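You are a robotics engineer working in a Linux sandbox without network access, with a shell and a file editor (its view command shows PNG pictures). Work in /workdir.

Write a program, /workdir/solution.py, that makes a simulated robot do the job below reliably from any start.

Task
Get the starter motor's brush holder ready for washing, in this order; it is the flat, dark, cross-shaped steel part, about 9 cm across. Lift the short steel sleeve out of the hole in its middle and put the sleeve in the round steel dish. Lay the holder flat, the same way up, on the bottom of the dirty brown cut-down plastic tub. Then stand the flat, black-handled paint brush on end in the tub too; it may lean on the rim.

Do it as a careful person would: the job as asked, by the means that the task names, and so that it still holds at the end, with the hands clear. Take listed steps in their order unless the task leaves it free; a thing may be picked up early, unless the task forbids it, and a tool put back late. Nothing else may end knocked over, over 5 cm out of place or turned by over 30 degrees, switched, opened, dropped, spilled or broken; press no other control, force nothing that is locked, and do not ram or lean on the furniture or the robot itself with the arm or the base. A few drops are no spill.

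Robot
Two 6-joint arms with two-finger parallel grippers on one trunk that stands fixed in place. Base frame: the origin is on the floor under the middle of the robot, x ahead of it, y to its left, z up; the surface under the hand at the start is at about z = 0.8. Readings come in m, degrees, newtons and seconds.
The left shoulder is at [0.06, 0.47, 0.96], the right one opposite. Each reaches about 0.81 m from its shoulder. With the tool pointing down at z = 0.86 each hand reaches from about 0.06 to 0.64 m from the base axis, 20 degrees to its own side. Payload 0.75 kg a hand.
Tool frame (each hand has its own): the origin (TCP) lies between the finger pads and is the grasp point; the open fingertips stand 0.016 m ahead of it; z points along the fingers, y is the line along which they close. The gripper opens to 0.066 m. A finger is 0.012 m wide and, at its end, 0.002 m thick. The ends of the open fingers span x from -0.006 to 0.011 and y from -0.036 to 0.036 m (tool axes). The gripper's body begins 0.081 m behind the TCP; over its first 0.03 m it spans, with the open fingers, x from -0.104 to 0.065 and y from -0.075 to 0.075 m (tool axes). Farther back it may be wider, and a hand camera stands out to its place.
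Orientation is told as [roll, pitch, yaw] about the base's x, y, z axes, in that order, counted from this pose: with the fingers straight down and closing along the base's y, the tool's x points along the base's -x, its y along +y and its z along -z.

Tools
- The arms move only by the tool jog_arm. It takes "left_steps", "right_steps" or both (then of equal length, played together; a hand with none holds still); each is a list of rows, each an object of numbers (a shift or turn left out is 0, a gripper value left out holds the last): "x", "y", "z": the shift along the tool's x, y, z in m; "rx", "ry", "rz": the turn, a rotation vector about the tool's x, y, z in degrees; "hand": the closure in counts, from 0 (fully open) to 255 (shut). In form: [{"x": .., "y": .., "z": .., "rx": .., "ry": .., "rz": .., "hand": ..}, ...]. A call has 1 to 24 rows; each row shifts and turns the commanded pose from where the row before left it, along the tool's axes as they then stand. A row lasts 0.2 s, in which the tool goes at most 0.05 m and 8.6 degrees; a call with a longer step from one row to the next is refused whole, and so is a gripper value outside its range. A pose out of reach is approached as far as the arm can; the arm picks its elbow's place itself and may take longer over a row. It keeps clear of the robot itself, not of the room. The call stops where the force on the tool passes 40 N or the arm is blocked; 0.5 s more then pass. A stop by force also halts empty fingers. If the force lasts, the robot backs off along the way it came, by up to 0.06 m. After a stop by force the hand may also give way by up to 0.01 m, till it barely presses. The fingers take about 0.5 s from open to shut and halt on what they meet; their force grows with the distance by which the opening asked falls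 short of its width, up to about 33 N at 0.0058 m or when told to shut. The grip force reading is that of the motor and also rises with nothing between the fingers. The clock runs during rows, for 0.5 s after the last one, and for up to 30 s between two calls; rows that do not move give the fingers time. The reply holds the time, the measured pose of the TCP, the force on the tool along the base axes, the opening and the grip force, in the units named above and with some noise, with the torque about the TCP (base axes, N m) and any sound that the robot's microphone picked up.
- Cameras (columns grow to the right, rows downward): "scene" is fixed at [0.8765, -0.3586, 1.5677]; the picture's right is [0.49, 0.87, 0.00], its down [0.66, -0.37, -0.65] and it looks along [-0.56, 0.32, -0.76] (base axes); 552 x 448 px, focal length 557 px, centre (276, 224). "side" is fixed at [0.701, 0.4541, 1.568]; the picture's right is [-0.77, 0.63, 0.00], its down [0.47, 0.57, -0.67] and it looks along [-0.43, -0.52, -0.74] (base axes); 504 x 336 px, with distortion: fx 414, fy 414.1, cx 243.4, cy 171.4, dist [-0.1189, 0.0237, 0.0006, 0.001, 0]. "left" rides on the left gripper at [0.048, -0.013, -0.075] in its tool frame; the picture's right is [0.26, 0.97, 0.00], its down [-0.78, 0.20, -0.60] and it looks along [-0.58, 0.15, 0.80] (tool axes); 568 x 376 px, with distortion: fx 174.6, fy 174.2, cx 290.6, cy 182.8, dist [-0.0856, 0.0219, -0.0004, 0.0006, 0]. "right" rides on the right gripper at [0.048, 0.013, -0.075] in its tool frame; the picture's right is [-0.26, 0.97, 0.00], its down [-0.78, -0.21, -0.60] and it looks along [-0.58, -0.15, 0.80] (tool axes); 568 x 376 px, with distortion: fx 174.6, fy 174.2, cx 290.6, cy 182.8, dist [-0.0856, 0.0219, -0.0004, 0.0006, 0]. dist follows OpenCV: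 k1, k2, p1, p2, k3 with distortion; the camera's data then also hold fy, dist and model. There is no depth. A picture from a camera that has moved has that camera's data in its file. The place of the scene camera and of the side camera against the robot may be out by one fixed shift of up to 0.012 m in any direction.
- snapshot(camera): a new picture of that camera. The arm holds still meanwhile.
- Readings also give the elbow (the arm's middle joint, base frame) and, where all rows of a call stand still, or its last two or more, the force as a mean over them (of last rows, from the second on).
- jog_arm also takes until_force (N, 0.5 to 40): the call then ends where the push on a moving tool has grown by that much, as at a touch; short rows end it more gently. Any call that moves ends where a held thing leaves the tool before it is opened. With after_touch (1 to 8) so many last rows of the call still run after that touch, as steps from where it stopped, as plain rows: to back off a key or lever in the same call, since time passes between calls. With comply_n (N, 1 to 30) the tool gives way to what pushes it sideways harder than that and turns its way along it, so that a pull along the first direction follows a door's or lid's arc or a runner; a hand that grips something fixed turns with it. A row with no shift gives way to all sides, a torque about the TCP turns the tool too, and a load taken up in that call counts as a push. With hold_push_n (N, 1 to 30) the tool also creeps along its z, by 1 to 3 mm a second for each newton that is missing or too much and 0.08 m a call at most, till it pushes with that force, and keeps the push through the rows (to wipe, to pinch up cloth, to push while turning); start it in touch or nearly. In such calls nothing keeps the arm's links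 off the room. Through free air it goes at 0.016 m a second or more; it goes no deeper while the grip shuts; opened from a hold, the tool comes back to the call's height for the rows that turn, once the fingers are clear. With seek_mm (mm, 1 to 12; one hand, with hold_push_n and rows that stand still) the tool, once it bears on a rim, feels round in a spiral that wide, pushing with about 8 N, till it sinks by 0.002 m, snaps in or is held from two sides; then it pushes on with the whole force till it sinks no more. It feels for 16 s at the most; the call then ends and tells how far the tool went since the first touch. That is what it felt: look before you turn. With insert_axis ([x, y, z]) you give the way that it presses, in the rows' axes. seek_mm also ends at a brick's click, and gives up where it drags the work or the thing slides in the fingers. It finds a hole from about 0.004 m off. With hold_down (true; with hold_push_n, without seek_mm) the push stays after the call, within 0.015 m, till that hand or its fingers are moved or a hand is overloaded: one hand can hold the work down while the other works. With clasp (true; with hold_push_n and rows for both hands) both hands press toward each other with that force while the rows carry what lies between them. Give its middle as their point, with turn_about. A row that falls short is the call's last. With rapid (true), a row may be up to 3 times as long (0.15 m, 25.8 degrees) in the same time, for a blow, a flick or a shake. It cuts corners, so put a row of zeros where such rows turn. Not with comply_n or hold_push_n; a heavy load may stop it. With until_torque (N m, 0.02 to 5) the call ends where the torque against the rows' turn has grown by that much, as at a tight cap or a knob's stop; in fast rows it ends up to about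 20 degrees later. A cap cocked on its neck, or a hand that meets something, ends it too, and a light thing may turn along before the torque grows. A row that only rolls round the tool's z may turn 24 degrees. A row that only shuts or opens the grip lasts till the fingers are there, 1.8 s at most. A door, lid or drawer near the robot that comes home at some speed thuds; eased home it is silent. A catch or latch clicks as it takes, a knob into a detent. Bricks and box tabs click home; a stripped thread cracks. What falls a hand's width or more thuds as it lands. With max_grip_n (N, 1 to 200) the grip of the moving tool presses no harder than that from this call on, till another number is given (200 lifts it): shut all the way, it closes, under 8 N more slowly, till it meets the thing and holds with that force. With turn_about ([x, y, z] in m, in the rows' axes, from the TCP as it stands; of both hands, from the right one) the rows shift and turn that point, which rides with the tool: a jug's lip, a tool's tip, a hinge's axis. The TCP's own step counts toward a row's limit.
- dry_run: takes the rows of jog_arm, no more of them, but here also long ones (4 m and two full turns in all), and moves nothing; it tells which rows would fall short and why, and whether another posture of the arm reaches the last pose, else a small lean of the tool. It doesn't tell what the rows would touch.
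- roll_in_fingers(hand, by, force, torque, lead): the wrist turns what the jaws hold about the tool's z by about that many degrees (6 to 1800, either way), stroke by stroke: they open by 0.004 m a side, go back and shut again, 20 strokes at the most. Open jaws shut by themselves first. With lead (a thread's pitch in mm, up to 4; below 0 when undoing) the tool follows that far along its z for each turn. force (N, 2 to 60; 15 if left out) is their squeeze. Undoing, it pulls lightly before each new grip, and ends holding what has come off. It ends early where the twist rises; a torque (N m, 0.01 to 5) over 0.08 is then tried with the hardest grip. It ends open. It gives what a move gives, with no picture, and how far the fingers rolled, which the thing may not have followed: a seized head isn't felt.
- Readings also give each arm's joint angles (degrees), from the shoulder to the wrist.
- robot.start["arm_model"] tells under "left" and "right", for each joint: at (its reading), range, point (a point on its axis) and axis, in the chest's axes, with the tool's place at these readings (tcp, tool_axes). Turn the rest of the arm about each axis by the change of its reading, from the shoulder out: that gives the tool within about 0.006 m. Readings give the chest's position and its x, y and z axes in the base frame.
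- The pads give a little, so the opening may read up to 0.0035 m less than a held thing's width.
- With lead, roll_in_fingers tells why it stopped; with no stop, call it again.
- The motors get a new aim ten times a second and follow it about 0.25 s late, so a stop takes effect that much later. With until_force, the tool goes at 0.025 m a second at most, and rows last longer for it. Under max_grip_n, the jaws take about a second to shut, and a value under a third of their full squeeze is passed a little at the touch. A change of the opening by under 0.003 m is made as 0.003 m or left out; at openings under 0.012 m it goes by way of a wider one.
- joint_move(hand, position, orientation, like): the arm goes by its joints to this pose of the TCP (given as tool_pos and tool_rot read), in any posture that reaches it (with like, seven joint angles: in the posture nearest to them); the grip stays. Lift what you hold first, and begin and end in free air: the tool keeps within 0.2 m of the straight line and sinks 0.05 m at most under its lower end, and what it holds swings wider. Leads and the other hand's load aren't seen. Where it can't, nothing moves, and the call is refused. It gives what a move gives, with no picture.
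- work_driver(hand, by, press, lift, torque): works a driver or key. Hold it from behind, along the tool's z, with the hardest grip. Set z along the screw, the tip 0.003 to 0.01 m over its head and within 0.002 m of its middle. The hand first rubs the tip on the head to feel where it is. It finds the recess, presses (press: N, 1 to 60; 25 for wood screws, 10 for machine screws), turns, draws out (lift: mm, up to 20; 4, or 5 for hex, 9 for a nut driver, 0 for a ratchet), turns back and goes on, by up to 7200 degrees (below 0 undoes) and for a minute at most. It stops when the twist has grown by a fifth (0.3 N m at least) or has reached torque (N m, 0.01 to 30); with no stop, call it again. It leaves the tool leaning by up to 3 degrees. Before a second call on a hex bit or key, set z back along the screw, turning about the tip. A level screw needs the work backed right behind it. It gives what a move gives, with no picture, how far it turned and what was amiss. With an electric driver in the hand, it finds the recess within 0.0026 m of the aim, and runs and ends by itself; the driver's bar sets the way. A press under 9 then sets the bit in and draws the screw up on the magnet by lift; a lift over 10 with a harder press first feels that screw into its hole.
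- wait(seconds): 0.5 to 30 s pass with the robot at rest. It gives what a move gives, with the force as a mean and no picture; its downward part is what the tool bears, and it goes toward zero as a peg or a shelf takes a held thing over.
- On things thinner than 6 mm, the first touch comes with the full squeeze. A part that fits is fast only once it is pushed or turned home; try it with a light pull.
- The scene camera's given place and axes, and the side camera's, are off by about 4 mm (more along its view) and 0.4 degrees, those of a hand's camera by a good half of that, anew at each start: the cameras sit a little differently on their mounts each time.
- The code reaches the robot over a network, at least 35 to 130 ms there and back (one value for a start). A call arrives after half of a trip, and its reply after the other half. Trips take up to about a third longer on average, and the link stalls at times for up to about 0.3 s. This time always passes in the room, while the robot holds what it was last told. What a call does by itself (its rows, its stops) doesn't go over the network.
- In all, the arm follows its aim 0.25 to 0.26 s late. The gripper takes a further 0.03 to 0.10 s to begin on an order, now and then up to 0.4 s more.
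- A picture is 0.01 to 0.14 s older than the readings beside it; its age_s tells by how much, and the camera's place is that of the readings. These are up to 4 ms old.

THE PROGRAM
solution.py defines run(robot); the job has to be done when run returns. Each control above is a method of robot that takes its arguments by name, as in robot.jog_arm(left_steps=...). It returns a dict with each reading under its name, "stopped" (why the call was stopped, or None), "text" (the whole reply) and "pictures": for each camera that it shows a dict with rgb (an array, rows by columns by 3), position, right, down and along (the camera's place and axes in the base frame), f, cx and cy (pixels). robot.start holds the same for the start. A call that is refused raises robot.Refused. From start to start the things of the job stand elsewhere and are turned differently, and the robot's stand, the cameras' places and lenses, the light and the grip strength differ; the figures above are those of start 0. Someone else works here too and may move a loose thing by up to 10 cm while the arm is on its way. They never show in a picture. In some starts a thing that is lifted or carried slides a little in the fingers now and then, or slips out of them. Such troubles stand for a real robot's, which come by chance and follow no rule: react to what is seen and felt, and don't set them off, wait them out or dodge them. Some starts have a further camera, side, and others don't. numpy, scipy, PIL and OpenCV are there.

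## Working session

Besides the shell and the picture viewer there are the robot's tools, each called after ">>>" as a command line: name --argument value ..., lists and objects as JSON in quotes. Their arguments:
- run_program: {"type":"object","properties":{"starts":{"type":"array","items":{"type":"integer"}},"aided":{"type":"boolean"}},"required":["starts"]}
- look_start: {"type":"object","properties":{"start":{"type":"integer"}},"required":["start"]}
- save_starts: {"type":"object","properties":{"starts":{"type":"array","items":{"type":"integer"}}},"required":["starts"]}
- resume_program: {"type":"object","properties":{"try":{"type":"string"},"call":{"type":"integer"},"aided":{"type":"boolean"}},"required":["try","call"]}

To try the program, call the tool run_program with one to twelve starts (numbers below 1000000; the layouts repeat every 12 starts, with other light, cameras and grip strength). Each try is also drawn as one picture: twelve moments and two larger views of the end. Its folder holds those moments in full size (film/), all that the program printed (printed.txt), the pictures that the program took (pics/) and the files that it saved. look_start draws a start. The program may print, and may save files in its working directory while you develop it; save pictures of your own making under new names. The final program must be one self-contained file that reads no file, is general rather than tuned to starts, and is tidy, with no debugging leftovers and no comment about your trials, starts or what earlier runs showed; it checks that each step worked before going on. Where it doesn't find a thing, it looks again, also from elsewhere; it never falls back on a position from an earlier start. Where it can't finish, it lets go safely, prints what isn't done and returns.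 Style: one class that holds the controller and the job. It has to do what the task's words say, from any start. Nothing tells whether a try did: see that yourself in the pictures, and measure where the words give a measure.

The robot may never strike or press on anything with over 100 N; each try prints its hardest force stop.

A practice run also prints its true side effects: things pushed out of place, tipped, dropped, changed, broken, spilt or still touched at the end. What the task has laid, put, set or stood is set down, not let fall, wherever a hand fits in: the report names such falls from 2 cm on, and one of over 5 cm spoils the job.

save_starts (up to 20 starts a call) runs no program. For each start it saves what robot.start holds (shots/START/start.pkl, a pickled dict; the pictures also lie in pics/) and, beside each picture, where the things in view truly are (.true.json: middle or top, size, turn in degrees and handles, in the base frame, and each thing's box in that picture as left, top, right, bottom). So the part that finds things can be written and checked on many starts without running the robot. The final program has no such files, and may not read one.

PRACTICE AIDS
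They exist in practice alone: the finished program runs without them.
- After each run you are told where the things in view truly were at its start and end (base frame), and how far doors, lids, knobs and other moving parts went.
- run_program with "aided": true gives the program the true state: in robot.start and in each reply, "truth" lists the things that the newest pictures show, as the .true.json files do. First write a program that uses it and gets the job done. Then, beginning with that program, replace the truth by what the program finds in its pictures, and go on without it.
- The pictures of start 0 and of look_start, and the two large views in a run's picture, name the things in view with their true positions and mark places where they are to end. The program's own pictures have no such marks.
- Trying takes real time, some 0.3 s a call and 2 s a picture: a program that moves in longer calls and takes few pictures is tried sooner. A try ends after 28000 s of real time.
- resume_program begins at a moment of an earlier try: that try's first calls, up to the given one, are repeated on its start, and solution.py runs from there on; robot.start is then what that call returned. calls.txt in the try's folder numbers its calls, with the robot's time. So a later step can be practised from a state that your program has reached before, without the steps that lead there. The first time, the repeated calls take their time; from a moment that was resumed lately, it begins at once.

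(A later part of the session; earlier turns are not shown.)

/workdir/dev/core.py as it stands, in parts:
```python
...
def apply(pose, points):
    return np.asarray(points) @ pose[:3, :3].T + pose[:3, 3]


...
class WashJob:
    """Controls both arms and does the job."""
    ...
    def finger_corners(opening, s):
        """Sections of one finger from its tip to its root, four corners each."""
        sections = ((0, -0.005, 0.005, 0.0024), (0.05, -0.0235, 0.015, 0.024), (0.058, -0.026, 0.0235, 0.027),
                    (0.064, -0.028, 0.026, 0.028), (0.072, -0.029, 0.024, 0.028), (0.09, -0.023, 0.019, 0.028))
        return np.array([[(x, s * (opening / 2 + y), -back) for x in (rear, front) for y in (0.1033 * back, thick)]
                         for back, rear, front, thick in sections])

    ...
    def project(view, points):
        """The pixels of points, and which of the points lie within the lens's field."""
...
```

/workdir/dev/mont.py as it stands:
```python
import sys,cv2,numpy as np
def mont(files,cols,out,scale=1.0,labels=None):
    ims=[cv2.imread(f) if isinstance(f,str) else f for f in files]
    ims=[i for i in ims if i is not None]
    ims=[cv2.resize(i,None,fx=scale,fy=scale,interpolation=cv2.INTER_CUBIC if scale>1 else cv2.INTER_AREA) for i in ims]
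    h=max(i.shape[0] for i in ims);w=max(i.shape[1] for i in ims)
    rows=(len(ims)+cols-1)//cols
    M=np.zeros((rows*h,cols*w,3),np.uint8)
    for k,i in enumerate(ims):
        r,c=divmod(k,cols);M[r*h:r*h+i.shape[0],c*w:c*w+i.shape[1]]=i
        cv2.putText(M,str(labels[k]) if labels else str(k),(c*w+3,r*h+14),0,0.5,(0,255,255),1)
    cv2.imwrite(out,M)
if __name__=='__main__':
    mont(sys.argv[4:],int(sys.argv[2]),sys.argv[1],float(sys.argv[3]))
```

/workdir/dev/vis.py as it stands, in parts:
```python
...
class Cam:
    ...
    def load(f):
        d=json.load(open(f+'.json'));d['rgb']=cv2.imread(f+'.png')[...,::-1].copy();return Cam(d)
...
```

```bash
cd /workdir; cut -c1-170 runs/009_start0/log.txt
```

```text
         TRUE sleeve [0.41, -0.05, 0.809] yaw -90.0 tilt 0 z [0.8, 0.818]
         TRUE holder [0.41, -0.05, 0.806] yaw -90.0 tilt 0 z [0.8, 0.813]
         TRUE brush [0.438, -0.294, 0.806] yaw -6.0 tilt 0 z [0.8, 0.813]
         TRUE tub [0.55, -0.03, 0.837] yaw -90.0 tilt 0 z [0.8, 0.874]
         TRUE dish [0.421, 0.183, 0.821] yaw -64.0 tilt 0 z [0.8, 0.842]
cal left 0.92 [ 0.2 -0.4 -3.8 -0.1 -0.  -0. ]
cal right 0.93 [ 1.8 -0.5 -2.8 -0.  -0.   0. ]
      find dish rall 0.80/0.91 [412.2 187.3 801. ] yaw -0.0 slope 1.0 next [0.94, 0.92] 0.2s
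      find dish rall 0.81/1.00 [414.1 190.7 808.9] yaw -0.3 slope 0.3 next [1.25, 0.9] 0.1s
      find tub rall 0.87/0.99 [544.2 -26.  805.7] yaw -0.2 slope 0.3 next [1.29, 0.92] 0.1s
      find tub rall 0.91/0.96 [541.8 -18.8 812.1] yaw -0.4 slope 0.7 next [1.5, 1.12] 0.1s
      find holder rall 0.72/1.00 [403.2 -44.4 800.7] yaw 0.5 slope 0.1 next [0.97, 0.96] 0.3s
      find holder rall 0.63/1.00 [399.4 -44.3 802.1] yaw -0.3 slope 0.2 next [0.94, 0.9] 0.4s
      find brush rall 0.48/0.90 [ 428.5 -286.8  795.7] yaw -6.3 slope 0.2 next [1.05, 1.03] 2.3s
      find brush rall 0.71/0.80 [ 425.  -290.5  798.6] yaw -6.9 slope 0.0 next [1.17, 1.05] 2.3s
ATTEMPT sleeve
PLAN sleeve left side 270 tilt 28 x [-0.9  0.  -0.5] pick 0.04 place 0.00 0.1s
  1 swing    r t9 at [ 279. -399. 1033.] err [-1.1  1.   3. ] [-0.9 -0.9 -0.3] q [ 17. -24. 116.   1.  87.   2.] F [10.9, 4.3, 5.9] w 0.066 
  2 swing    l t13 at [404. -45. 890.] err [ 0.4 -0.9  0.1] [ 0.3  0.1 -0.2] q [ 50.  42.  59.  20.  58. -46.] F [-9.5, 12.1, 1.5] w 0.0459 
  3 look left
      find holder r0.03 0.87/1.00 [410.4 -48.  795.1] yaw -88.7 slope 2.2 next [] 0.1s
  4 straight l t16 at [412. -51. 839.] err [ 2.1 -1.8  4.1] [-0.5 -0.6 -0.1] q [ 51.  48.  59.  19.  52. -46.] F [2.0, -1.2, 5.5] w 0.0459 
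  5 look left
      find holder r0.03 0.85/1.00 [408.4 -50.6 795.2] yaw -89.0 slope 2.0 next [] 0.1s
  6 straight l t18 at [408. -53. 820.] err [-0.2 -1.5  0.4] [-0.2 -0.2  0. ] q [ 52.  49.  60.  19.  51. -48.] F [4.4, -4.2, 5.4] w 0.0459 
  7 look left
      find holder r0.03 0.81/0.98 [408.1 -51.6 795.1] yaw -89.2 slope 1.8 next [] 0.1s
  8 straight l t20 at [408. -54. 806.] err [ 0.3 -1.9  3.2] [-0.1 -0.3  0.2] q [ 51.  50.  60.  20.  49. -49.] F [1.1, -2.5, 5.5] w 0.0459 
         TRUE sleeve [0.412, -0.05, 0.809] yaw -90.0 tilt 0 z [0.8, 0.818]
         TRUE holder [0.413, -0.05, 0.806] yaw -90.0 tilt 0 z [0.8, 0.813]
  9 grip 0.000 l t23 at [408. -55. 805.] err [-0.5 -0.9 -1.4] [ 0.3 -0.4 -0. ] q [ 51.  51.  60.  21.  49. -49.] F [3.2, -4.2, 7.7] w 0.0297 
         TRUE sleeve [0.409, -0.045, 0.824] yaw -89.0 tilt 1 z [0.814, 0.833]
         TRUE holder [0.409, -0.046, 0.806] yaw -91.0 tilt 0 z [0.8, 0.813]
 10 straight l t26 at [405. -49. 824.] err [-2.   3.4 -9.3] [ 0.7  0.9 -0.6] q [ 51.  49.  59.  19.  53. -47.] F [0.0, -0.1, -9.1] w 0.0297 
         TRUE sleeve [0.407, -0.043, 0.851] yaw -89.0 tilt 2 z [0.841, 0.861]
 11 straight l t28 at [404. -47. 850.] err [-1.4  2.  -7.5] [ 0.5  0.9 -0.4] q [ 51.  47.  57.  18.  58. -45.] F [-2.4, 3.8, -8.1] w 0.0297 
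         TRUE sleeve [0.41, 0.195, 0.865] yaw 1.0 tilt 3 z [0.855, 0.874]
 12 swing    l t32 at [413. 189. 872.] err [-1.  -2.   0.6] [ 0.4  0.2 -0.5] q [ 48.  14. 110. -32.  40.  70.] F [11.1, -13.2, -3.0] w 0.0297 
 13 look left
      find dish r0.03 0.52/0.89 [423.7 176.7 802.9] yaw -0.3 slope 1.8 next [1.06] 0.1s
      find dish r0.14 0.58/0.61 [425.2 177.6 802.9] yaw -0.3 slope 2.7 next [0.73, 0.73] 0.0s
         TRUE sleeve [0.419, 0.186, 0.831] yaw 1.0 tilt 0 z [0.821, 0.84]
 14 straight l t34 at [421. 178. 838.] err [-1.4  1.3 -1.3] [-0.1  0.1  0. ] q [ 48.  20. 110. -39.  35.  78.] F [-7.2, 8.9, 3.6] w 0.0297 
         TRUE sleeve [0.421, 0.184, 0.823] yaw 1.0 tilt 0 z [0.814, 0.832]
 15 straight l t36 at [423. 175. 830.] err [ 0.2 -1.6  7.7] [ 0.6 -0.4 -0.2] q [ 48.  21. 110. -41.  34.  80.] F [-3.9, 2.9, 12.2] w 0.0297 
 16 grip 0.046 l t38 at [423. 175. 829.] err [-0.5 -0.2 -0.2] [ 0.1  0.3 -0. ] q [ 48.  21. 110. -41.  34.  80.] F [-2.7, 2.1, 0.2] w 0.0456 
 17 straight l t40 at [419. 178. 873.] err [-2.8  0.7 -0.5] [ 0.1  0.4 -0.2] q [ 49.  16. 108. -34.  40.  72.] F [0.1, 1.5, -10.0] w 0.0456 
 18 look left
ATTEMPT holder
PLAN holder right side 0 tilt 30 x [0.9 0.  0.5] pick 0.00 place 1.10 0.2s
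 19 swing    l t44 at [ 279.  401. 1034.] err [-1.   0.6  3.8] [ 0.5 -0.8  0.3] q [ 17. -24. 116.   0.  88.   2.] F [12.1, -4.9, 4.5] w 0.0456 
 21 swing    r t50 at [390. -44. 895.] err [-1.3  0.5  0.4] [-0.2  0.1  0.3] q [  63.   30.   82.  -32.   58. -102.] F [-8.3, -14.7, 1.0] w 0.0339 
 22 look right
      find holder r0.03 0.88/1.00 [407.9 -53.  799.9] yaw 1.6 slope 1.3 next [] 0.1s
 23 straight r t53 at [404. -51. 850.] err [-2.6  1.1  0.2] [0.5 0.  0.1] q [  61.   33.   85.  -33.   51. -103.] F [1.1, 3.2, 5.7] w 0.0339 
 24 look right
      find holder r0.03 0.87/1.00 [408.6 -52.8 800.3] yaw 1.5 slope 1.8 next [] 0.1s
 25 straight r t55 at [429. -52. 821.] err [-2.7 -0.1 -2.5] [-0.2 -0.3 -0.3] q [  58.   39.   80.  -33.   50. -105.] F [-9.4, -13.7, 3.6] w 0.0339 
 26 look right
      find holder r0.03 0.66/0.95 [409.3 -53.  800.8] yaw 1.7 slope 2.0 next [] 0.1s
 27 straight r t58 at [437. -51. 806.] err [-0.6  1.4  3.5] [ 0.1 -0.1  0.2] q [  57.   41.   80.  -33.   48. -105.] F [-9.3, -12.3, 5.2] w 0.0339 
         TRUE holder [0.411, -0.047, 0.806] yaw -91.0 tilt 0 z [0.8, 0.813]
 28 grip 0.000 r t61 at [438. -50. 806.] err [1.3 1.1 0.1] [0.3 0.2 0.1] q [  57.   41.   80.  -33.   48. -105.] F [-7.7, -10.9, 5.0] w 0.0168 
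         TRUE holder [0.409, -0.05, 0.825] yaw -91.0 tilt 1 z [0.817, 0.832]
 29 straight r t64 at [436. -53. 823.] err [-1.8 -2.  -8.6] [-0.4 -0.4 -0.1] q [  57.   39.   79.  -32.   50. -107.] F [1.3, 1.1, -9.1] w 0.0168 
         TRUE holder [0.407, -0.052, 0.87] yaw -91.0 tilt 2 z [0.862, 0.878]
 30 straight r t66 at [434. -56. 869.] err [-2.  -2.3 -9.5] [-0.7 -0.8 -0.1] q [  57.   35.   77.  -28.   57. -112.] F [0.5, 0.2, -9.7] w 0.0168 
         TRUE holder [0.493, -0.026, 0.923] yaw 112.0 tilt 55 z [0.888, 0.959]
         TRUE holder [0.523, -0.039, 0.894] yaw -38.0 tilt 1 z [0.888, 0.901]
 32 swing    r t76 at [540. -18. 896.] err [-1.9  0.5 -2.2] [ 0.5 -0.3 -0.1] q [ 41.  46.  53.   9.  52. 162.] F [-18.0, -15.0, -1.3] w 0.0168 
 33 look right
      find tub r0.03 0.65/0.80 [552.6 -33.3 805. ] yaw -0.4 slope 0.2 next [] 0.0s
      find tub r0.14 0.56/0.78 [552.7 -33.4 804.8] yaw -0.4 slope 0.3 next [0.68, 0.59] 0.0s
         TRUE holder [0.547, -0.036, 0.882] yaw -38.0 tilt 0 z [0.875, 0.888]
 34 straight r t78 at [564. -16. 883.] err [-1.  -0.5 -2.7] [ 0.3 -0.3 -0.1] q [ 40.  52.  44.   9.  56. 161.] F [-23.7, -18.8, -2.0] w 0.0168 
         TRUE holder [0.551, -0.031, 0.845] yaw -38.0 tilt 0 z [0.838, 0.851]
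 35 straight r t80 at [568. -11. 846.] err [-0.6 -0.3  0.4] [ 0.3 -0.2 -0.1] q [ 40.  56.  44.  10.  52. 161.] F [-21.2, -17.6, 0.6] w 0.0168 
         TRUE holder [0.555, -0.025, 0.823] yaw -39.0 tilt 0 z [0.816, 0.829]
 36 straight r t82 at [573.  -4. 824.] err [-0.1  0.4 -0.8] [ 0.1 -0.2  0.2] q [ 40.  60.  40.   9.  52. 162.] F [-21.5, -19.4, 1.8] w 0.0168 
         TRUE holder [0.556, -0.023, 0.81] yaw -39.0 tilt 0 z [0.804, 0.817]
 37 straight r t85 at [573.  -2. 812.] err [-0.1  1.4  2.8] [0.2 0.2 0.4] q [ 40.  61.  40.  10.  50. 161.] F [-9.7, -7.5, 6.9] w 0.0168 
         TRUE holder [0.558, -0.024, 0.81] yaw -40.0 tilt 0 z [0.804, 0.817]
 38 grip 0.024 r t87 at [574.  -2. 812.] err [ 0.2  0.1 -0.2] [-0.1 -0.  -0.3] q [ 40.  61.  40.  10.  50. 161.] F [-8.9, -6.7, 5.8] w 0.0237 
         TRUE holder [0.556, -0.026, 0.81] yaw -40.0 tilt 0 z [0.804, 0.817]
 39 straight r t89 at [567. -11. 834.] err [ -2.1  -0.9 -11.8] [ 0.4 -0.7  0.4] q [ 40.  56.  44.  10.  51. 161.] F [22.1, 18.4, -5.3] w 0.0237 
         TRUE holder [0.556, -0.028, 0.81] yaw -41.0 tilt 0 z [0.804, 0.817]
         TRUE tub [0.55, -0.032, 0.837] yaw -91.0 tilt 0 z [0.8, 0.874]
 40 straight r t92 at [552. -33. 892.] err [ -0.6   0.1 -11.3] [ 0.4 -1.1  0.3] q [ 39.  46.  53.  10.  53. 160.] F [23.9, 19.5, -1.3] w 0.0237 
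 41 look right
      find holder r0.03 0.81/1.00 [558.2 -30.7 807. ] yaw 52.2 slope 0.2 next [] 0.1s
 42 look right
      find tub r0.03 0.80/0.81 [551.9 -33.8 804.2] yaw -0.4 slope 1.7 next [] 0.1s
ATTEMPT brush
PLAN brush right side 0 tilt 22 x [0.9 0.  0.4] pick 0.00 place 0.04 0.2s
 44 swing    r t103 at [ 416. -289.  930.] err [ 0.8 -0.   0.1] [0.5 0.1 0.7] q [  35.    0.  116.  -19.   48. -127.] F [12.5, 9.4, -1.8] w 0.0399 
 45 look right
      find brush r0.03 0.78/0.96 [ 434.7 -298.   791.9] yaw -3.4 slope 1.3 next [] 0.2s
 46 straight r t106 at [ 416. -295.  855.] err [-0.1  1.4  2.3] [0.4 0.1 0.4] q [  33.    8.  122.  -23.   35. -126.] F [0.0, 1.4, 5.9] w 0.0399 
 47 look right
      find brush r0.03 0.78/0.90 [ 436.8 -297.8  794. ] yaw -3.7 slope 0.9 next [] 0.2s
 48 straight r t108 at [ 397. -296.  821.] err [-0.4 -0.5 -0.1] [ 0.1 -0.  -0. ] q [  35.   10.  128.  -29.   28. -117.] F [2.2, 1.4, 7.4] w 0.0399 
 49 look right
      find brush r0.03 0.70/0.88 [ 437.8 -297.3  796.1] yaw -3.5 slope 1.4 next [] 0.2s
 50 straight r t111 at [ 398. -294.  803.] err [-0.3  1.   0.1] [ 0.  -0.   0.2] q [  35.   14.  128.  -31.   26. -115.] F [-6.9, -3.3, 6.2] w 0.0399 
 51 grip 0.000 r t114 at [ 399. -293.  802.] err [ 0.9  0.9 -0.9] [ 0.3 -0.1  0.1] q [  35.   14.  128.  -30.   26. -115.] F [-5.6, -3.6, 2.6] w 0.0132 
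         TRUE brush [0.438, -0.294, 0.837] yaw -6.0 tilt 0 z [0.83, 0.844]
 52 straight r t117 at [ 399. -292.  833.] err [ 0.4  2.7 -0.5] [ 0.6 -0.1  0.4] q [  35.    9.  126.  -25.   30. -121.] F [1.1, -0.5, -10.8] w 0.0132 
         TRUE brush [0.439, -0.292, 0.848] yaw -6.0 tilt 1 z [0.84, 0.855]
 53 straight r t118 at [ 400. -290.  843.] err [0.4 2.2 0.1] [0.5 0.  0.1] q [  35.    8.  126.  -23.   32. -124.] F [0.5, 0.0, -12.4] w 0.0132 
         TRUE brush [0.547, -0.03, 0.99] yaw -159.0 tilt 86 z [0.89, 1.089]
 54 swing    r t124 at [ 554.  -30. 1031.] err [-1.   0.2 -5.8] [-0.3  0.6  0.3] q [ 38.  27.  72.  28.  26. -32.] F [-14.8, -11.6, -1.9] w 0.0132 
         TRUE brush [0.564, -0.01, 0.983] yaw -161.0 tilt 86 z [0.884, 1.083]
 55 straight r t126 at [ 571.  -11. 1024.] err [ 0.8 -0.1 -2.2] [-0.   0.3  0.4] q [ 38.  33.  64.  25.  28. -29.] F [-18.0, -14.2, -4.1] w 0.0132 
         TRUE brush [0.573, 0.003, 0.937] yaw -157.0 tilt 86 z [0.837, 1.036]
 56 straight r t128 at [580.   2. 978.] err [ 0.1  1.  -0.6] [ 0.1  0.2 -0. ] q [ 39.  38.  64.  28.  23. -33.] F [-11.6, -8.3, 1.3] w 0.0132 
         TRUE holder [0.558, -0.019, 0.81] yaw -45.0 tilt 0 z [0.804, 0.817]
         TRUE brush [0.582, 0.012, 0.926] yaw -157.0 tilt 87 z [0.827, 1.026]
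         TRUE tub [0.552, -0.023, 0.837] yaw -95.0 tilt 0 z [0.8, 0.874]
 57 straight r t129 at [589.  11. 967.] err [ 1.3 -0.   1.2] [ 0.  -0.1 -0.1] q [ 39.  42.  60.  28.  23. -33.] F [-19.2, -14.4, -0.6] w 0.0132 
         TRUE holder [0.558, -0.018, 0.812] yaw -45.0 tilt 2 z [0.804, 0.82]
         TRUE brush [0.583, 0.014, 0.924] yaw -142.0 tilt 87 z [0.825, 1.023]
         TRUE tub [0.553, -0.021, 0.838] yaw -95.0 tilt 2 z [0.798, 0.878]
 58 straight r t132 at [589.  14. 965.] err [ 1.4  2.9 16.7] [ 0.1 -1.9 -0.3] q [ 39.  42.  62.  32.  20. -37.] F [9.0, 6.4, 10.8] w 0.0132 
         TRUE holder [0.558, -0.019, 0.81] yaw -44.0 tilt 0 z [0.804, 0.817]
         TRUE brush [0.572, 0.018, 0.909] yaw -169.0 tilt 81 z [0.808, 1.009]
         TRUE tub [0.552, -0.021, 0.837] yaw -95.0 tilt 0 z [0.8, 0.874]
 59 grip 0.040 r t134 at [588.  15. 967.] err [-0.9  1.   2. ] [-0.4 -0.1  0. ] q [ 39.  42.  61.  33.  21. -38.] F [1.5, 2.6, 2.4] w 0.0402 
 60 straight r t136 at [558. -19. 980.] err [ -3.7  -0.1 -11.6] [ 0.  -2.1 -0.5] q [ 38.  31.  79.  55.  15. -62.] F [17.0, 10.7, -4.5] w 0.0402 
 61 straight r t138 at [ 500. -100.  967.] err [ -0.1  -0.3 -10.9] [ 0.2 -2.6 -0.3] q [  35.   16.  106.   93.   15. -102.] F [12.0, 9.3, -5.2] w 0.0402 
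 62 look right
 63 swing    r t143 at [ 277. -403. 1008.] err [ -2.5  -2.6 -21.9] [-1.7 -3.9  0.1] q [ 16. -27. 123.   2.  80.   0.] F [11.3, 4.2, 1.9] w 0.0402 
 64 look scene
```

```bash
cd /workdir && for s in 4 6; do echo == $s; sed -n '/ATTEMPT holder/,$p' runs/009_start$s/log.txt | cut -c1-160 | tail -48; done
```

```text
== 4
 36 straight l t80 at [574.  -7. 807.] err [ 2.2 -0.8  6.1] [ 0.   0.7 -0.1] q [ 42.  64.  35.   4.  52. 170.] F [1.0, -0.9, 6.5] w 0.0168 
 37 grip 0.024 l t82 at [574.  -8. 806.] err [ 0.1 -0.5 -0.4] [-0.   0.   0.1] q [ 42.  64.  34.   4.  52. 170.] F [-9.6, 8.9, 5.9] w 0.0238 
 38 straight l t85 at [564.   1. 822.] err [ -2.8   1.9 -16. ] [-0.4 -1.6  0.1] q [ 42.  60.  38.   4.  54. 170.] F [7.4, -5.8, -6.9] w 0.0238 
         TRUE holder [0.553, 0.017, 0.81] yaw -138.0 tilt 0 z [0.804, 0.817]
         TRUE tub [0.547, 0.022, 0.837] yaw -90.0 tilt 0 z [0.8, 0.874]
 39 straight l t87 at [547.  18. 884.] err [ -1.3  -0.4 -11.3] [-0.3 -1.3  0.1] q [ 42.  49.  49.   4.  55. 169.] F [22.9, -21.1, -2.6] w 0.0238 
 40 look left
      find holder r0.03 0.75/1.00 [551.9  18.7 800.6] yaw -49.6 slope 2.4 next [] 0.1s
 41 look left
      find tub r0.03 0.83/1.00 [546.6  22.5 798.3] yaw -0.3 slope 1.4 next [] 0.1s
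ATTEMPT brush
 42 straight l t89 at [548.  18. 894.] err [ 0.5 -0.1 -0.9] [-0.1 -0.1  0. ] q [ 42.  48.  47.   4.  57. 169.] F [-8.6, 7.8, -5.9] w 0.0238 
PLAN brush right side 0 tilt 22 x [0.9 0.  0.4] pick 0.00 place 0.32 0.2s
 43 swing    l t94 at [ 282.  401. 1030.] err [ 1.6  1.3 -0. ] [ 0.6 -0.8  0. ] q [ 17. -24. 116.   1.  87.   2.] F [10.4, -4.0, 3.8] w 0.0238 
 44 swing    r t100 at [ 488. -134.  930.] err [-2.9 -0.5  0.2] [ 0.1 -0.3  0.4] q [  46.   34.   65.  -21.   75. -103.] F [-14.1, -15.4, -1.8] w 0.0399 
 45 look right
      find brush r0.03 0.75/0.88 [ 495.5 -141.8  795. ] yaw -24.1 slope 1.0 next [] 0.2s
 46 straight r t102 at [ 477. -135.  855.] err [-0.9 -0.5 -0.4] [-0.2 -0.3  0.2] q [ 47.  36.  77. -22.  62. -99.] F [2.5, 2.6, 6.4] w 0.0399 
 47 look right
      find brush r0.03 0.77/0.83 [ 494.1 -139.8  798.4] yaw -23.4 slope 3.3 next [] 0.2s
 48 straight r t105 at [ 458. -125.  826.] err [0.2 0.7 0.2] [-0.1 -0.3 -0. ] q [ 49.  36.  82. -23.  55. -95.] F [3.0, 2.9, 6.7] w 0.0399 
 49 look right
      find brush r0.03 0.70/0.82 [ 493.3 -137.9  799.1] yaw -23.8 slope 9.1 next [] 0.2s
 50 straight r t108 at [ 455. -122.  809.] err [-0.9  0.4  5.1] [ 0.2  0.1 -0.1] q [ 50.  34.  90. -29.  43. -86.] F [5.9, 8.3, 4.9] w 0.0409 
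         TRUE brush [0.496, -0.145, 0.807] yaw -25.0 tilt 3 z [0.798, 0.817]
 51 grip 0.000 r t111 at [ 456. -120.  810.] err [1.  2.4 0.4] [ 0.7 -0.   0.4] q [ 50.  34.  90. -29.  43. -85.] F [4.2, 3.5, 1.7] w 0.0136 
         TRUE brush [0.486, -0.15, 0.82] yaw -24.0 tilt 5 z [0.81, 0.83]
 52 straight r t114 at [ 447. -127.  824.] err [-6.9 -0.5 -9.9] [-0.9 -0.9 -0.5] q [ 50.  32.  91. -27.  46. -88.] F [7.1, 8.5, -9.3] w 0.0133 
         TRUE brush [0.484, -0.145, 0.858] yaw -24.0 tilt 5 z [0.846, 0.869]
 53 straight r t116 at [ 445. -123.  863.] err [-1.9  4.  -4.9] [ 0.  -0.8 -0.2] q [ 50.  28.  88. -24.  52. -92.] F [-0.2, -0.6, -9.6] w 0.0133 
         TRUE brush [0.541, 0.022, 0.989] yaw -147.0 tilt 80 z [0.89, 1.088]
 54 swing    r t121 at [ 545.   30. 1036.] err [-5.   4.8 -0.7] [-0.7 -0.   0.8] q [ 48.  34.  60. -12.  28.  16.] F [-14.8, -17.6, -2.4] w 0.0133 
         TRUE brush [0.564, 0.035, 0.979] yaw -144.0 tilt 80 z [0.881, 1.078]
 55 straight r t122 at [ 568.   43. 1026.] err [-1.3  1.5 -0.4] [-0.6 -0.   0.3] q [ 47.  41.  50. -10.  32.  12.] F [-20.3, -20.3, -7.1] w 0.0133 
         TRUE brush [0.577, 0.046, 0.932] yaw -142.0 tilt 80 z [0.834, 1.031]
 56 straight r t124 at [580.  55. 979.] err [-0.8  4.2  0.8] [-0.3  0.1 -0. ] q [ 47.  47.  48. -11.  28.  14.] F [-18.5, -20.7, -2.0] w 0.0133 
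         TRUE brush [0.586, 0.053, 0.924] yaw -143.0 tilt 80 z [0.825, 1.023]
 57 straight r t126 at [589.  62. 971.] err [-1.6  2.2  4.7] [-0.4 -0.3  0.1] q [ 47.  51.  43. -11.  29.  13.] F [-18.3, -19.8, -2.2] w 0.0133 
         TRUE holder [0.555, 0.017, 0.81] yaw -138.0 tilt 0 z [0.804, 0.817]
         TRUE brush [0.588, 0.053, 0.914] yaw -143.0 tilt 80 z [0.816, 1.012]
         TRUE tub [0.549, 0.022, 0.837] yaw -90.0 tilt 0 z [0.8, 0.874]
 58 straight r t129 at [590.  63. 961.] err [-0.3  3.4 12.4] [-0.4 -1.4  0.1] q [ 47.  51.  45. -12.  26.  15.] F [5.6, 6.8, 9.4] w 0.0133 
 59 grip 0.040 r t132 at [591.  63. 961.] err [ 0.3 -0.2  0.1] [ 0. -0.  0.] q [ 47.  51.  45. -12.  26.  15.] F [1.7, 2.5, 0.8] w 0.0403 
 60 straight r t134 at [557.  36. 973.] err [ -0.6   0.9 -13.1] [-0.1  1.1 -0.1] q [ 47.  39.  63. -16.  20.  19.] F [19.5, 21.3, -0.7] w 0.0403 
 61 straight r t136 at [481. -31. 971.] err [-2.2  0.5 -7.4] [-0.6  0.2  0.3] q [ 49.  20.  96. -46.   9.  51.] F [10.1, 12.7, -6.2] w 0.0403 
 62 look right
 63 swing    r t140 at [ 278. -402. 1033.] err [-1.7 -1.6  3. ] [-0.8 -0.8  0.1] q [ 17. -25. 116.   1.  88.   2.] F [12.5, 4.7, 2.8] w 0.0403 
 64 look scene
== 6
         TRUE holder [0.505, -0.022, 0.81] yaw -58.0 tilt 0 z [0.804, 0.817]
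 37 grip 0.024 r t77 at [532. -16. 809.] err [0.5 0.3 0.1] [ 0.1  0.1 -0.2] q [  46.   50.   62.  -12.   39. -156.] F [8.7, 9.8, 0.6] w 0.0238 
         TRUE holder [0.502, -0.025, 0.81] yaw -60.0 tilt 0 z [0.804, 0.817]
 38 straight r t80 at [523. -24. 828.] err [ -1.1  -2.  -12. ] [-0.  -0.9  0.2] q [  46.   46.   65.  -11.   41. -156.] F [16.1, 16.2, -5.6] w 0.0238 
         TRUE holder [0.499, -0.028, 0.81] yaw -61.0 tilt 0 z [0.804, 0.817]
         TRUE tub [0.495, -0.034, 0.837] yaw -91.0 tilt 0 z [0.8, 0.874]
 39 straight r t82 at [500. -38. 887.] err [ -1.1  -1.1 -11. ] [-0.1 -1.2  0.2] q [  47.   37.   71.  -11.   45. -156.] F [15.7, 16.8, -3.7] w 0.0238 
 40 look right
      find holder r0.03 0.69/1.00 [497.7 -35.2 800.7] yaw 27.7 slope 1.4 next [] 0.1s
 41 look right
      find tub r0.03 0.80/0.86 [494.3 -40.  798.1] yaw -0.3 slope 1.8 next [] 0.0s
ATTEMPT brush
 42 straight r t84 at [499. -38. 890.] err [-1.   0.6 -4.9] [ 0.2 -0.5  0.3] q [  47.   37.   70.  -10.   46. -156.] F [-2.0, -1.7, -8.9] w 0.0238 
PLAN brush right side 0 tilt 11 x [-1.   0.  -0.2] pick 0.00 place 0.02 0.1s
 44 swing    r t90 at [ 310. -314.  933.] err [-0.5  0.   2.8] [-0.5 -0.7 -0.2] q [ 32. -15. 129.   1.  55.  -0.] F [11.2, 8.4, -0.5] w 0.0398 
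 45 look right
      find brush r0.03 0.73/0.87 [ 353.8 -277.8  796.3] yaw 31.1 slope 3.6 next [] 0.2s
 46 straight r t93 at [ 305. -308.  861.] err [-1.   0.   1.2] [-0.1 -0.4  0.3] q [ 32.  -5. 134.   2.  43.   0.] F [1.7, -0.2, 6.7] w 0.0398 
 47 look right
      find brush r0.03 0.74/0.94 [ 356.9 -277.9  796.6] yaw 30.8 slope 4.1 next [] 0.2s
 48 straight r t96 at [ 323. -296.  825.] err [-0.9  1.9  0.2] [-0.4  0.   0.4] q [ 33.   4. 131.   2.  37.   1.] F [-10.9, -5.0, 3.1] w 0.0398 
 49 look right
      find brush r0.03 0.69/0.90 [ 360.2 -276.3  795.5] yaw 30.9 slope 2.8 next [] 0.1s
 50 straight r t98 at [ 326. -295.  804.] err [-0.1  2.1  1.3] [-0.4 -0.2 -0.4] q [ 32.   7. 133.   4.  30.  -2.] F [2.5, 3.2, 7.0] w 0.0398 
 51 grip 0.000 r t102 at [ 326. -296.  803.] err [-0.1 -0.8 -1.5] [ 0.1 -0.2 -0.1] q [ 32.   8. 134.   4.  30.  -2.] F [2.3, 1.6, 5.1] w 0.0133 
         TRUE brush [0.361, -0.272, 0.837] yaw 31.0 tilt 1 z [0.83, 0.845]
 52 straight r t105 at [ 327. -296.  833.] err [-0.8  1.3  0.4] [-0.6 -0.4  0.1] q [ 32.   3. 132.   4.  36.  -2.] F [-1.0, 1.0, -10.1] w 0.0133 
         TRUE brush [0.361, -0.272, 0.849] yaw 31.0 tilt 1 z [0.841, 0.856]
 53 straight r t106 at [ 326. -296.  845.] err [-0.8 -0.4  0.2] [-0.1 -0.1  0.3] q [ 32.   1. 131.   4.  39.  -2.] F [-0.2, 0.1, -10.8] w 0.0133 
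         TRUE brush [0.474, -0.065, 0.984] yaw 139.0 tilt 80 z [0.884, 1.084]
         TRUE brush [0.477, -0.03, 0.987] yaw -148.0 tilt 85 z [0.889, 1.086]
 55 swing    r t113 at [ 498.  -38. 1034.] err [-0.8 -0.6 -2.7] [ 0.5 -0.4  0.1] q [ 52.  18.  95. -90.  23. -81.] F [-9.5, -13.2, 0.3] w 0.0133 
         TRUE brush [0.5, -0.017, 0.979] yaw -143.0 tilt 85 z [0.88, 1.078]
 56 straight r t115 at [ 520.  -25. 1025.] err [-0.6  1.1 -1.1] [ 0.5 -0.2 -0.3] q [ 51.  23.  89. -88.  22. -83.] F [-10.9, -12.5, 0.6] w 0.0133 
         TRUE brush [0.511, -0.011, 0.929] yaw -154.0 tilt 85 z [0.83, 1.028]
 57 straight r t117 at [533. -19. 977.] err [-1.1  0.9 -0.9] [ 0.5 -0.3  0.7] q [  51.   29.   89. -103.   22.  -66.] F [-8.1, -10.1, 2.8] w 0.0133 
         TRUE brush [0.523, -0.006, 0.916] yaw -149.0 tilt 84 z [0.817, 1.014]
 58 straight r t118 at [544. -13. 964.] err [-1.1  0.8 -2.4] [ 0.1 -0.4  0.2] q [  50.   32.   86. -104.   22.  -67.] F [-12.3, -13.2, 1.3] w 0.0133 
         TRUE brush [0.524, -0.004, 0.914] yaw -151.0 tilt 84 z [0.816, 1.013]
 59 straight r t121 at [546. -11. 964.] err [ 0.2  2.8 15.5] [0.5 1.1 0.6] q [  50.   33.   86. -110.   22.  -60.] F [4.3, 3.7, 10.6] w 0.0133 
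         TRUE holder [0.479, -0.033, 0.81] yaw -50.0 tilt 0 z [0.804, 0.817]
         TRUE brush [0.54, -0.03, 0.878] yaw 178.0 tilt 40 z [0.809, 0.947]
 60 grip 0.040 r t123 at [544. -13. 947.] err [ -2.   -1.9 -17.3] [-0.1 -1.2 -0.3] q [  50.   34.   87. -111.   22.  -58.] F [0.7, 1.6, 4.4] w 0.0402 
 61 straight r t125 at [502. -34. 958.] err [-0.3  0.6 -6.1] [ 0.5 -0.8  0.2] q [  52.   26.   99. -114.   24.  -53.] F [12.2, 13.8, -4.9] w 0.0402 
 62 straight r t127 at [418. -77. 980.] err [-1.8  0.9  1.9] [ 0.4  0.4 -0.2] q [  59.   11.  118. -116.   33.  -48.] F [9.9, 12.7, -4.5] w 0.0402 
 63 look right
 65 swing    r t135 at [ 279. -401. 1033.] err [-1.4 -0.8  2.7] [-0.3 -0.3 -0.8] q [ 17. -24. 116.   0.  88.   1.] F [0.6, 1.3, -9.5] w 0.0402 
 66 look scene
```

```bash
cd /workdir && tail -9 runs/009_start0/calls.txt | cut -c1-400; python3 dev/mont.py /tmp/m.png 3 1.0 runs/009_start0/pics/062_right.png runs/009_start4/pics/062_right.png runs/009_start6/pics/063_right.png runs/009_start0/pics/018_left.png runs/009_start0/pics/013_left.png runs/009_start4/pics/049_right.png
```

```text
56 127.6 s jog_arm
57 129.4 s jog_arm
58 131.8 s jog_arm
59 133.8 s jog_arm
60 136.0 s jog_arm
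61 138.0 s jog_arm
62 138.1 s snapshot
63 143.3 s jog_arm
64 143.5 s snapshot[ WARN:0@0.020] global loadsave.cpp:275 findDecoder imread_('runs/009_start4/pics/062_right.png'): can't open/read file: check file path/integrity
[ WARN:0@0.028] global loadsave.cpp:275 findDecoder imread_('runs/009_start0/pics/018_left.png'): can't open/read file: check file path/integrity
[ WARN:0@0.028] global loadsave.cpp:275 findDecoder imread_('runs/009_start0/pics/013_left.png'): can't open/read file: check file path/integrity
[ WARN:0@0.028] global loadsave.cpp:275 findDecoder imread_('runs/009_start4/pics/049_right.png'): can't open/read file: check file path/integrity
```

View /tmp/m.png

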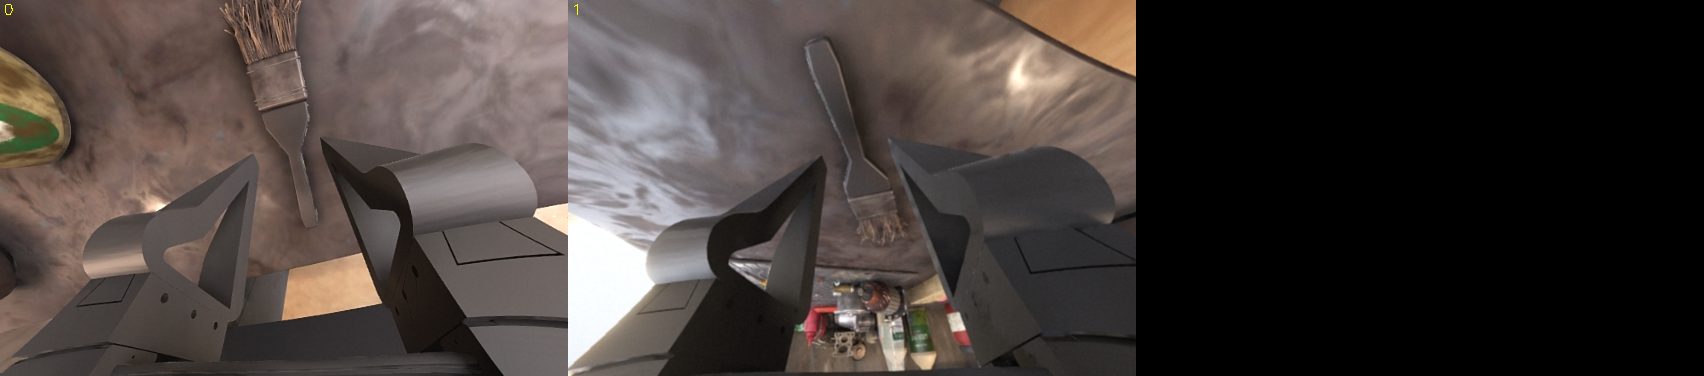

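```bash
cd /workdir && ls runs/009_start0/pics/*.png | xargs -n1 basename | tr '\n' ' '; cat > dev/rv.py <<'E'
"""load the views of a run"""
import sys,pickle,glob,json;sys.path.insert(0,'/workdir/dev')
from core import *
from mont import mont
np.set_printoptions(precision=1,suppress=True,linewidth=200)
def job(s=0): return WashJob(SimpleNamespace(start=pickle.load(open(f'/workdir/shots/{s}/start.pkl','rb'))))
def views(run,j=None):
    j=j or job();V=pickle.load(open(f'/workdir/runs/{run}/views.pkl','rb'))
    F=[f for f in sorted(glob.glob(f'/workdir/runs/{run}/pics/*.png')) if not f.split('/')[-1].startswith('000')]
    out=[]
    for d,f in zip(V,F):
        assert f.endswith(d['camera']+'.png'),(f,d['camera'])
        v=SimpleNamespace(**d);v.file=f;v.bgr=cv2.imread(f);rgb=v.bgr[...,::-1].astype(np.float32);v.image=np.sqrt(rgb+4)
        v.free=np.ones(rgb.shape[:2],np.uint8)
        if v.hand is not None:
            for s in (-1, 1):
                corners = j.finger_corners(v.width, s)
                for near, far in zip(corners, corners[1:]):
                    points = np.linspace(near, far, 6).reshape(-1, 3)
                    pixels, ahead = j.project(v, apply(v.hand, points))
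                    if ahead.sum() > 2: cv2.fillConvexPoly(v.free, cv2.convexHull(pixels[ahead].round().astype(np.int32)), 0)
            v.free[-len(rgb) // 4:] = 0
        v.free[[0, -1]] = v.free[:, [0, -1]] = 0
        v.free = cv2.erode(v.free, np.ones((5, 5), np.uint8));out.append(v)
    return out
def draw(j,v,items,zoom=3,pad=30,gamma=.7):
    """items: (pose, edges)"""
    im=(255*(v.bgr/255.)**gamma).astype(np.uint8);im=cv2.resize(im,None,fx=zoom,fy=zoom,interpolation=cv2.INTER_CUBIC);U=[]
    for k,(p,e) in enumerate(items):
        u,a=j.project(v,apply(p,e[:,:3]));u=u[a];U.append(u)
        for x in u: cv2.circle(im,tuple(np.round(x*zoom+(zoom-1)/2).astype(int)),1,[(0,255,0),(0,0,255),(255,255,0)][k%3],-1)
    U=np.vstack(U);lo=np.maximum(U.min(0)-pad,0).astype(int)*zoom;hi=(U.max(0)+pad).astype(int)*zoom
    return im[lo[1]:hi[1],lo[0]:hi[0]]
if __name__=='__main__':
    ims=[];L=[]
    for a in sys.argv[3:]:
        run,calls=a.split(':')
        V=views(run)
        for c in calls.split(','):
            for v in V:
                if v.call==int(c): ims.append(v.bgr);L.append(f'{run} {c}')
    mont(ims,int(sys.argv[1]),'/tmp/m.png',float(sys.argv[2]),L)
E
python3 dev/rv.py 3 1.1 009_start0:62,18,13 009_start4:62,49 009_start6:63
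```

```text
000_left.png 000_right.png 000_scene.png 000_side.png 004_left.png 007_left.png 009_left.png 017_left.png 023_left.png 029_right.png 031_right.png 034_right.png 044_right.png 054_right.png 055_right.png 059_right.png 062_right.png 064_right.png 080_right.png 083_scene.png 
```

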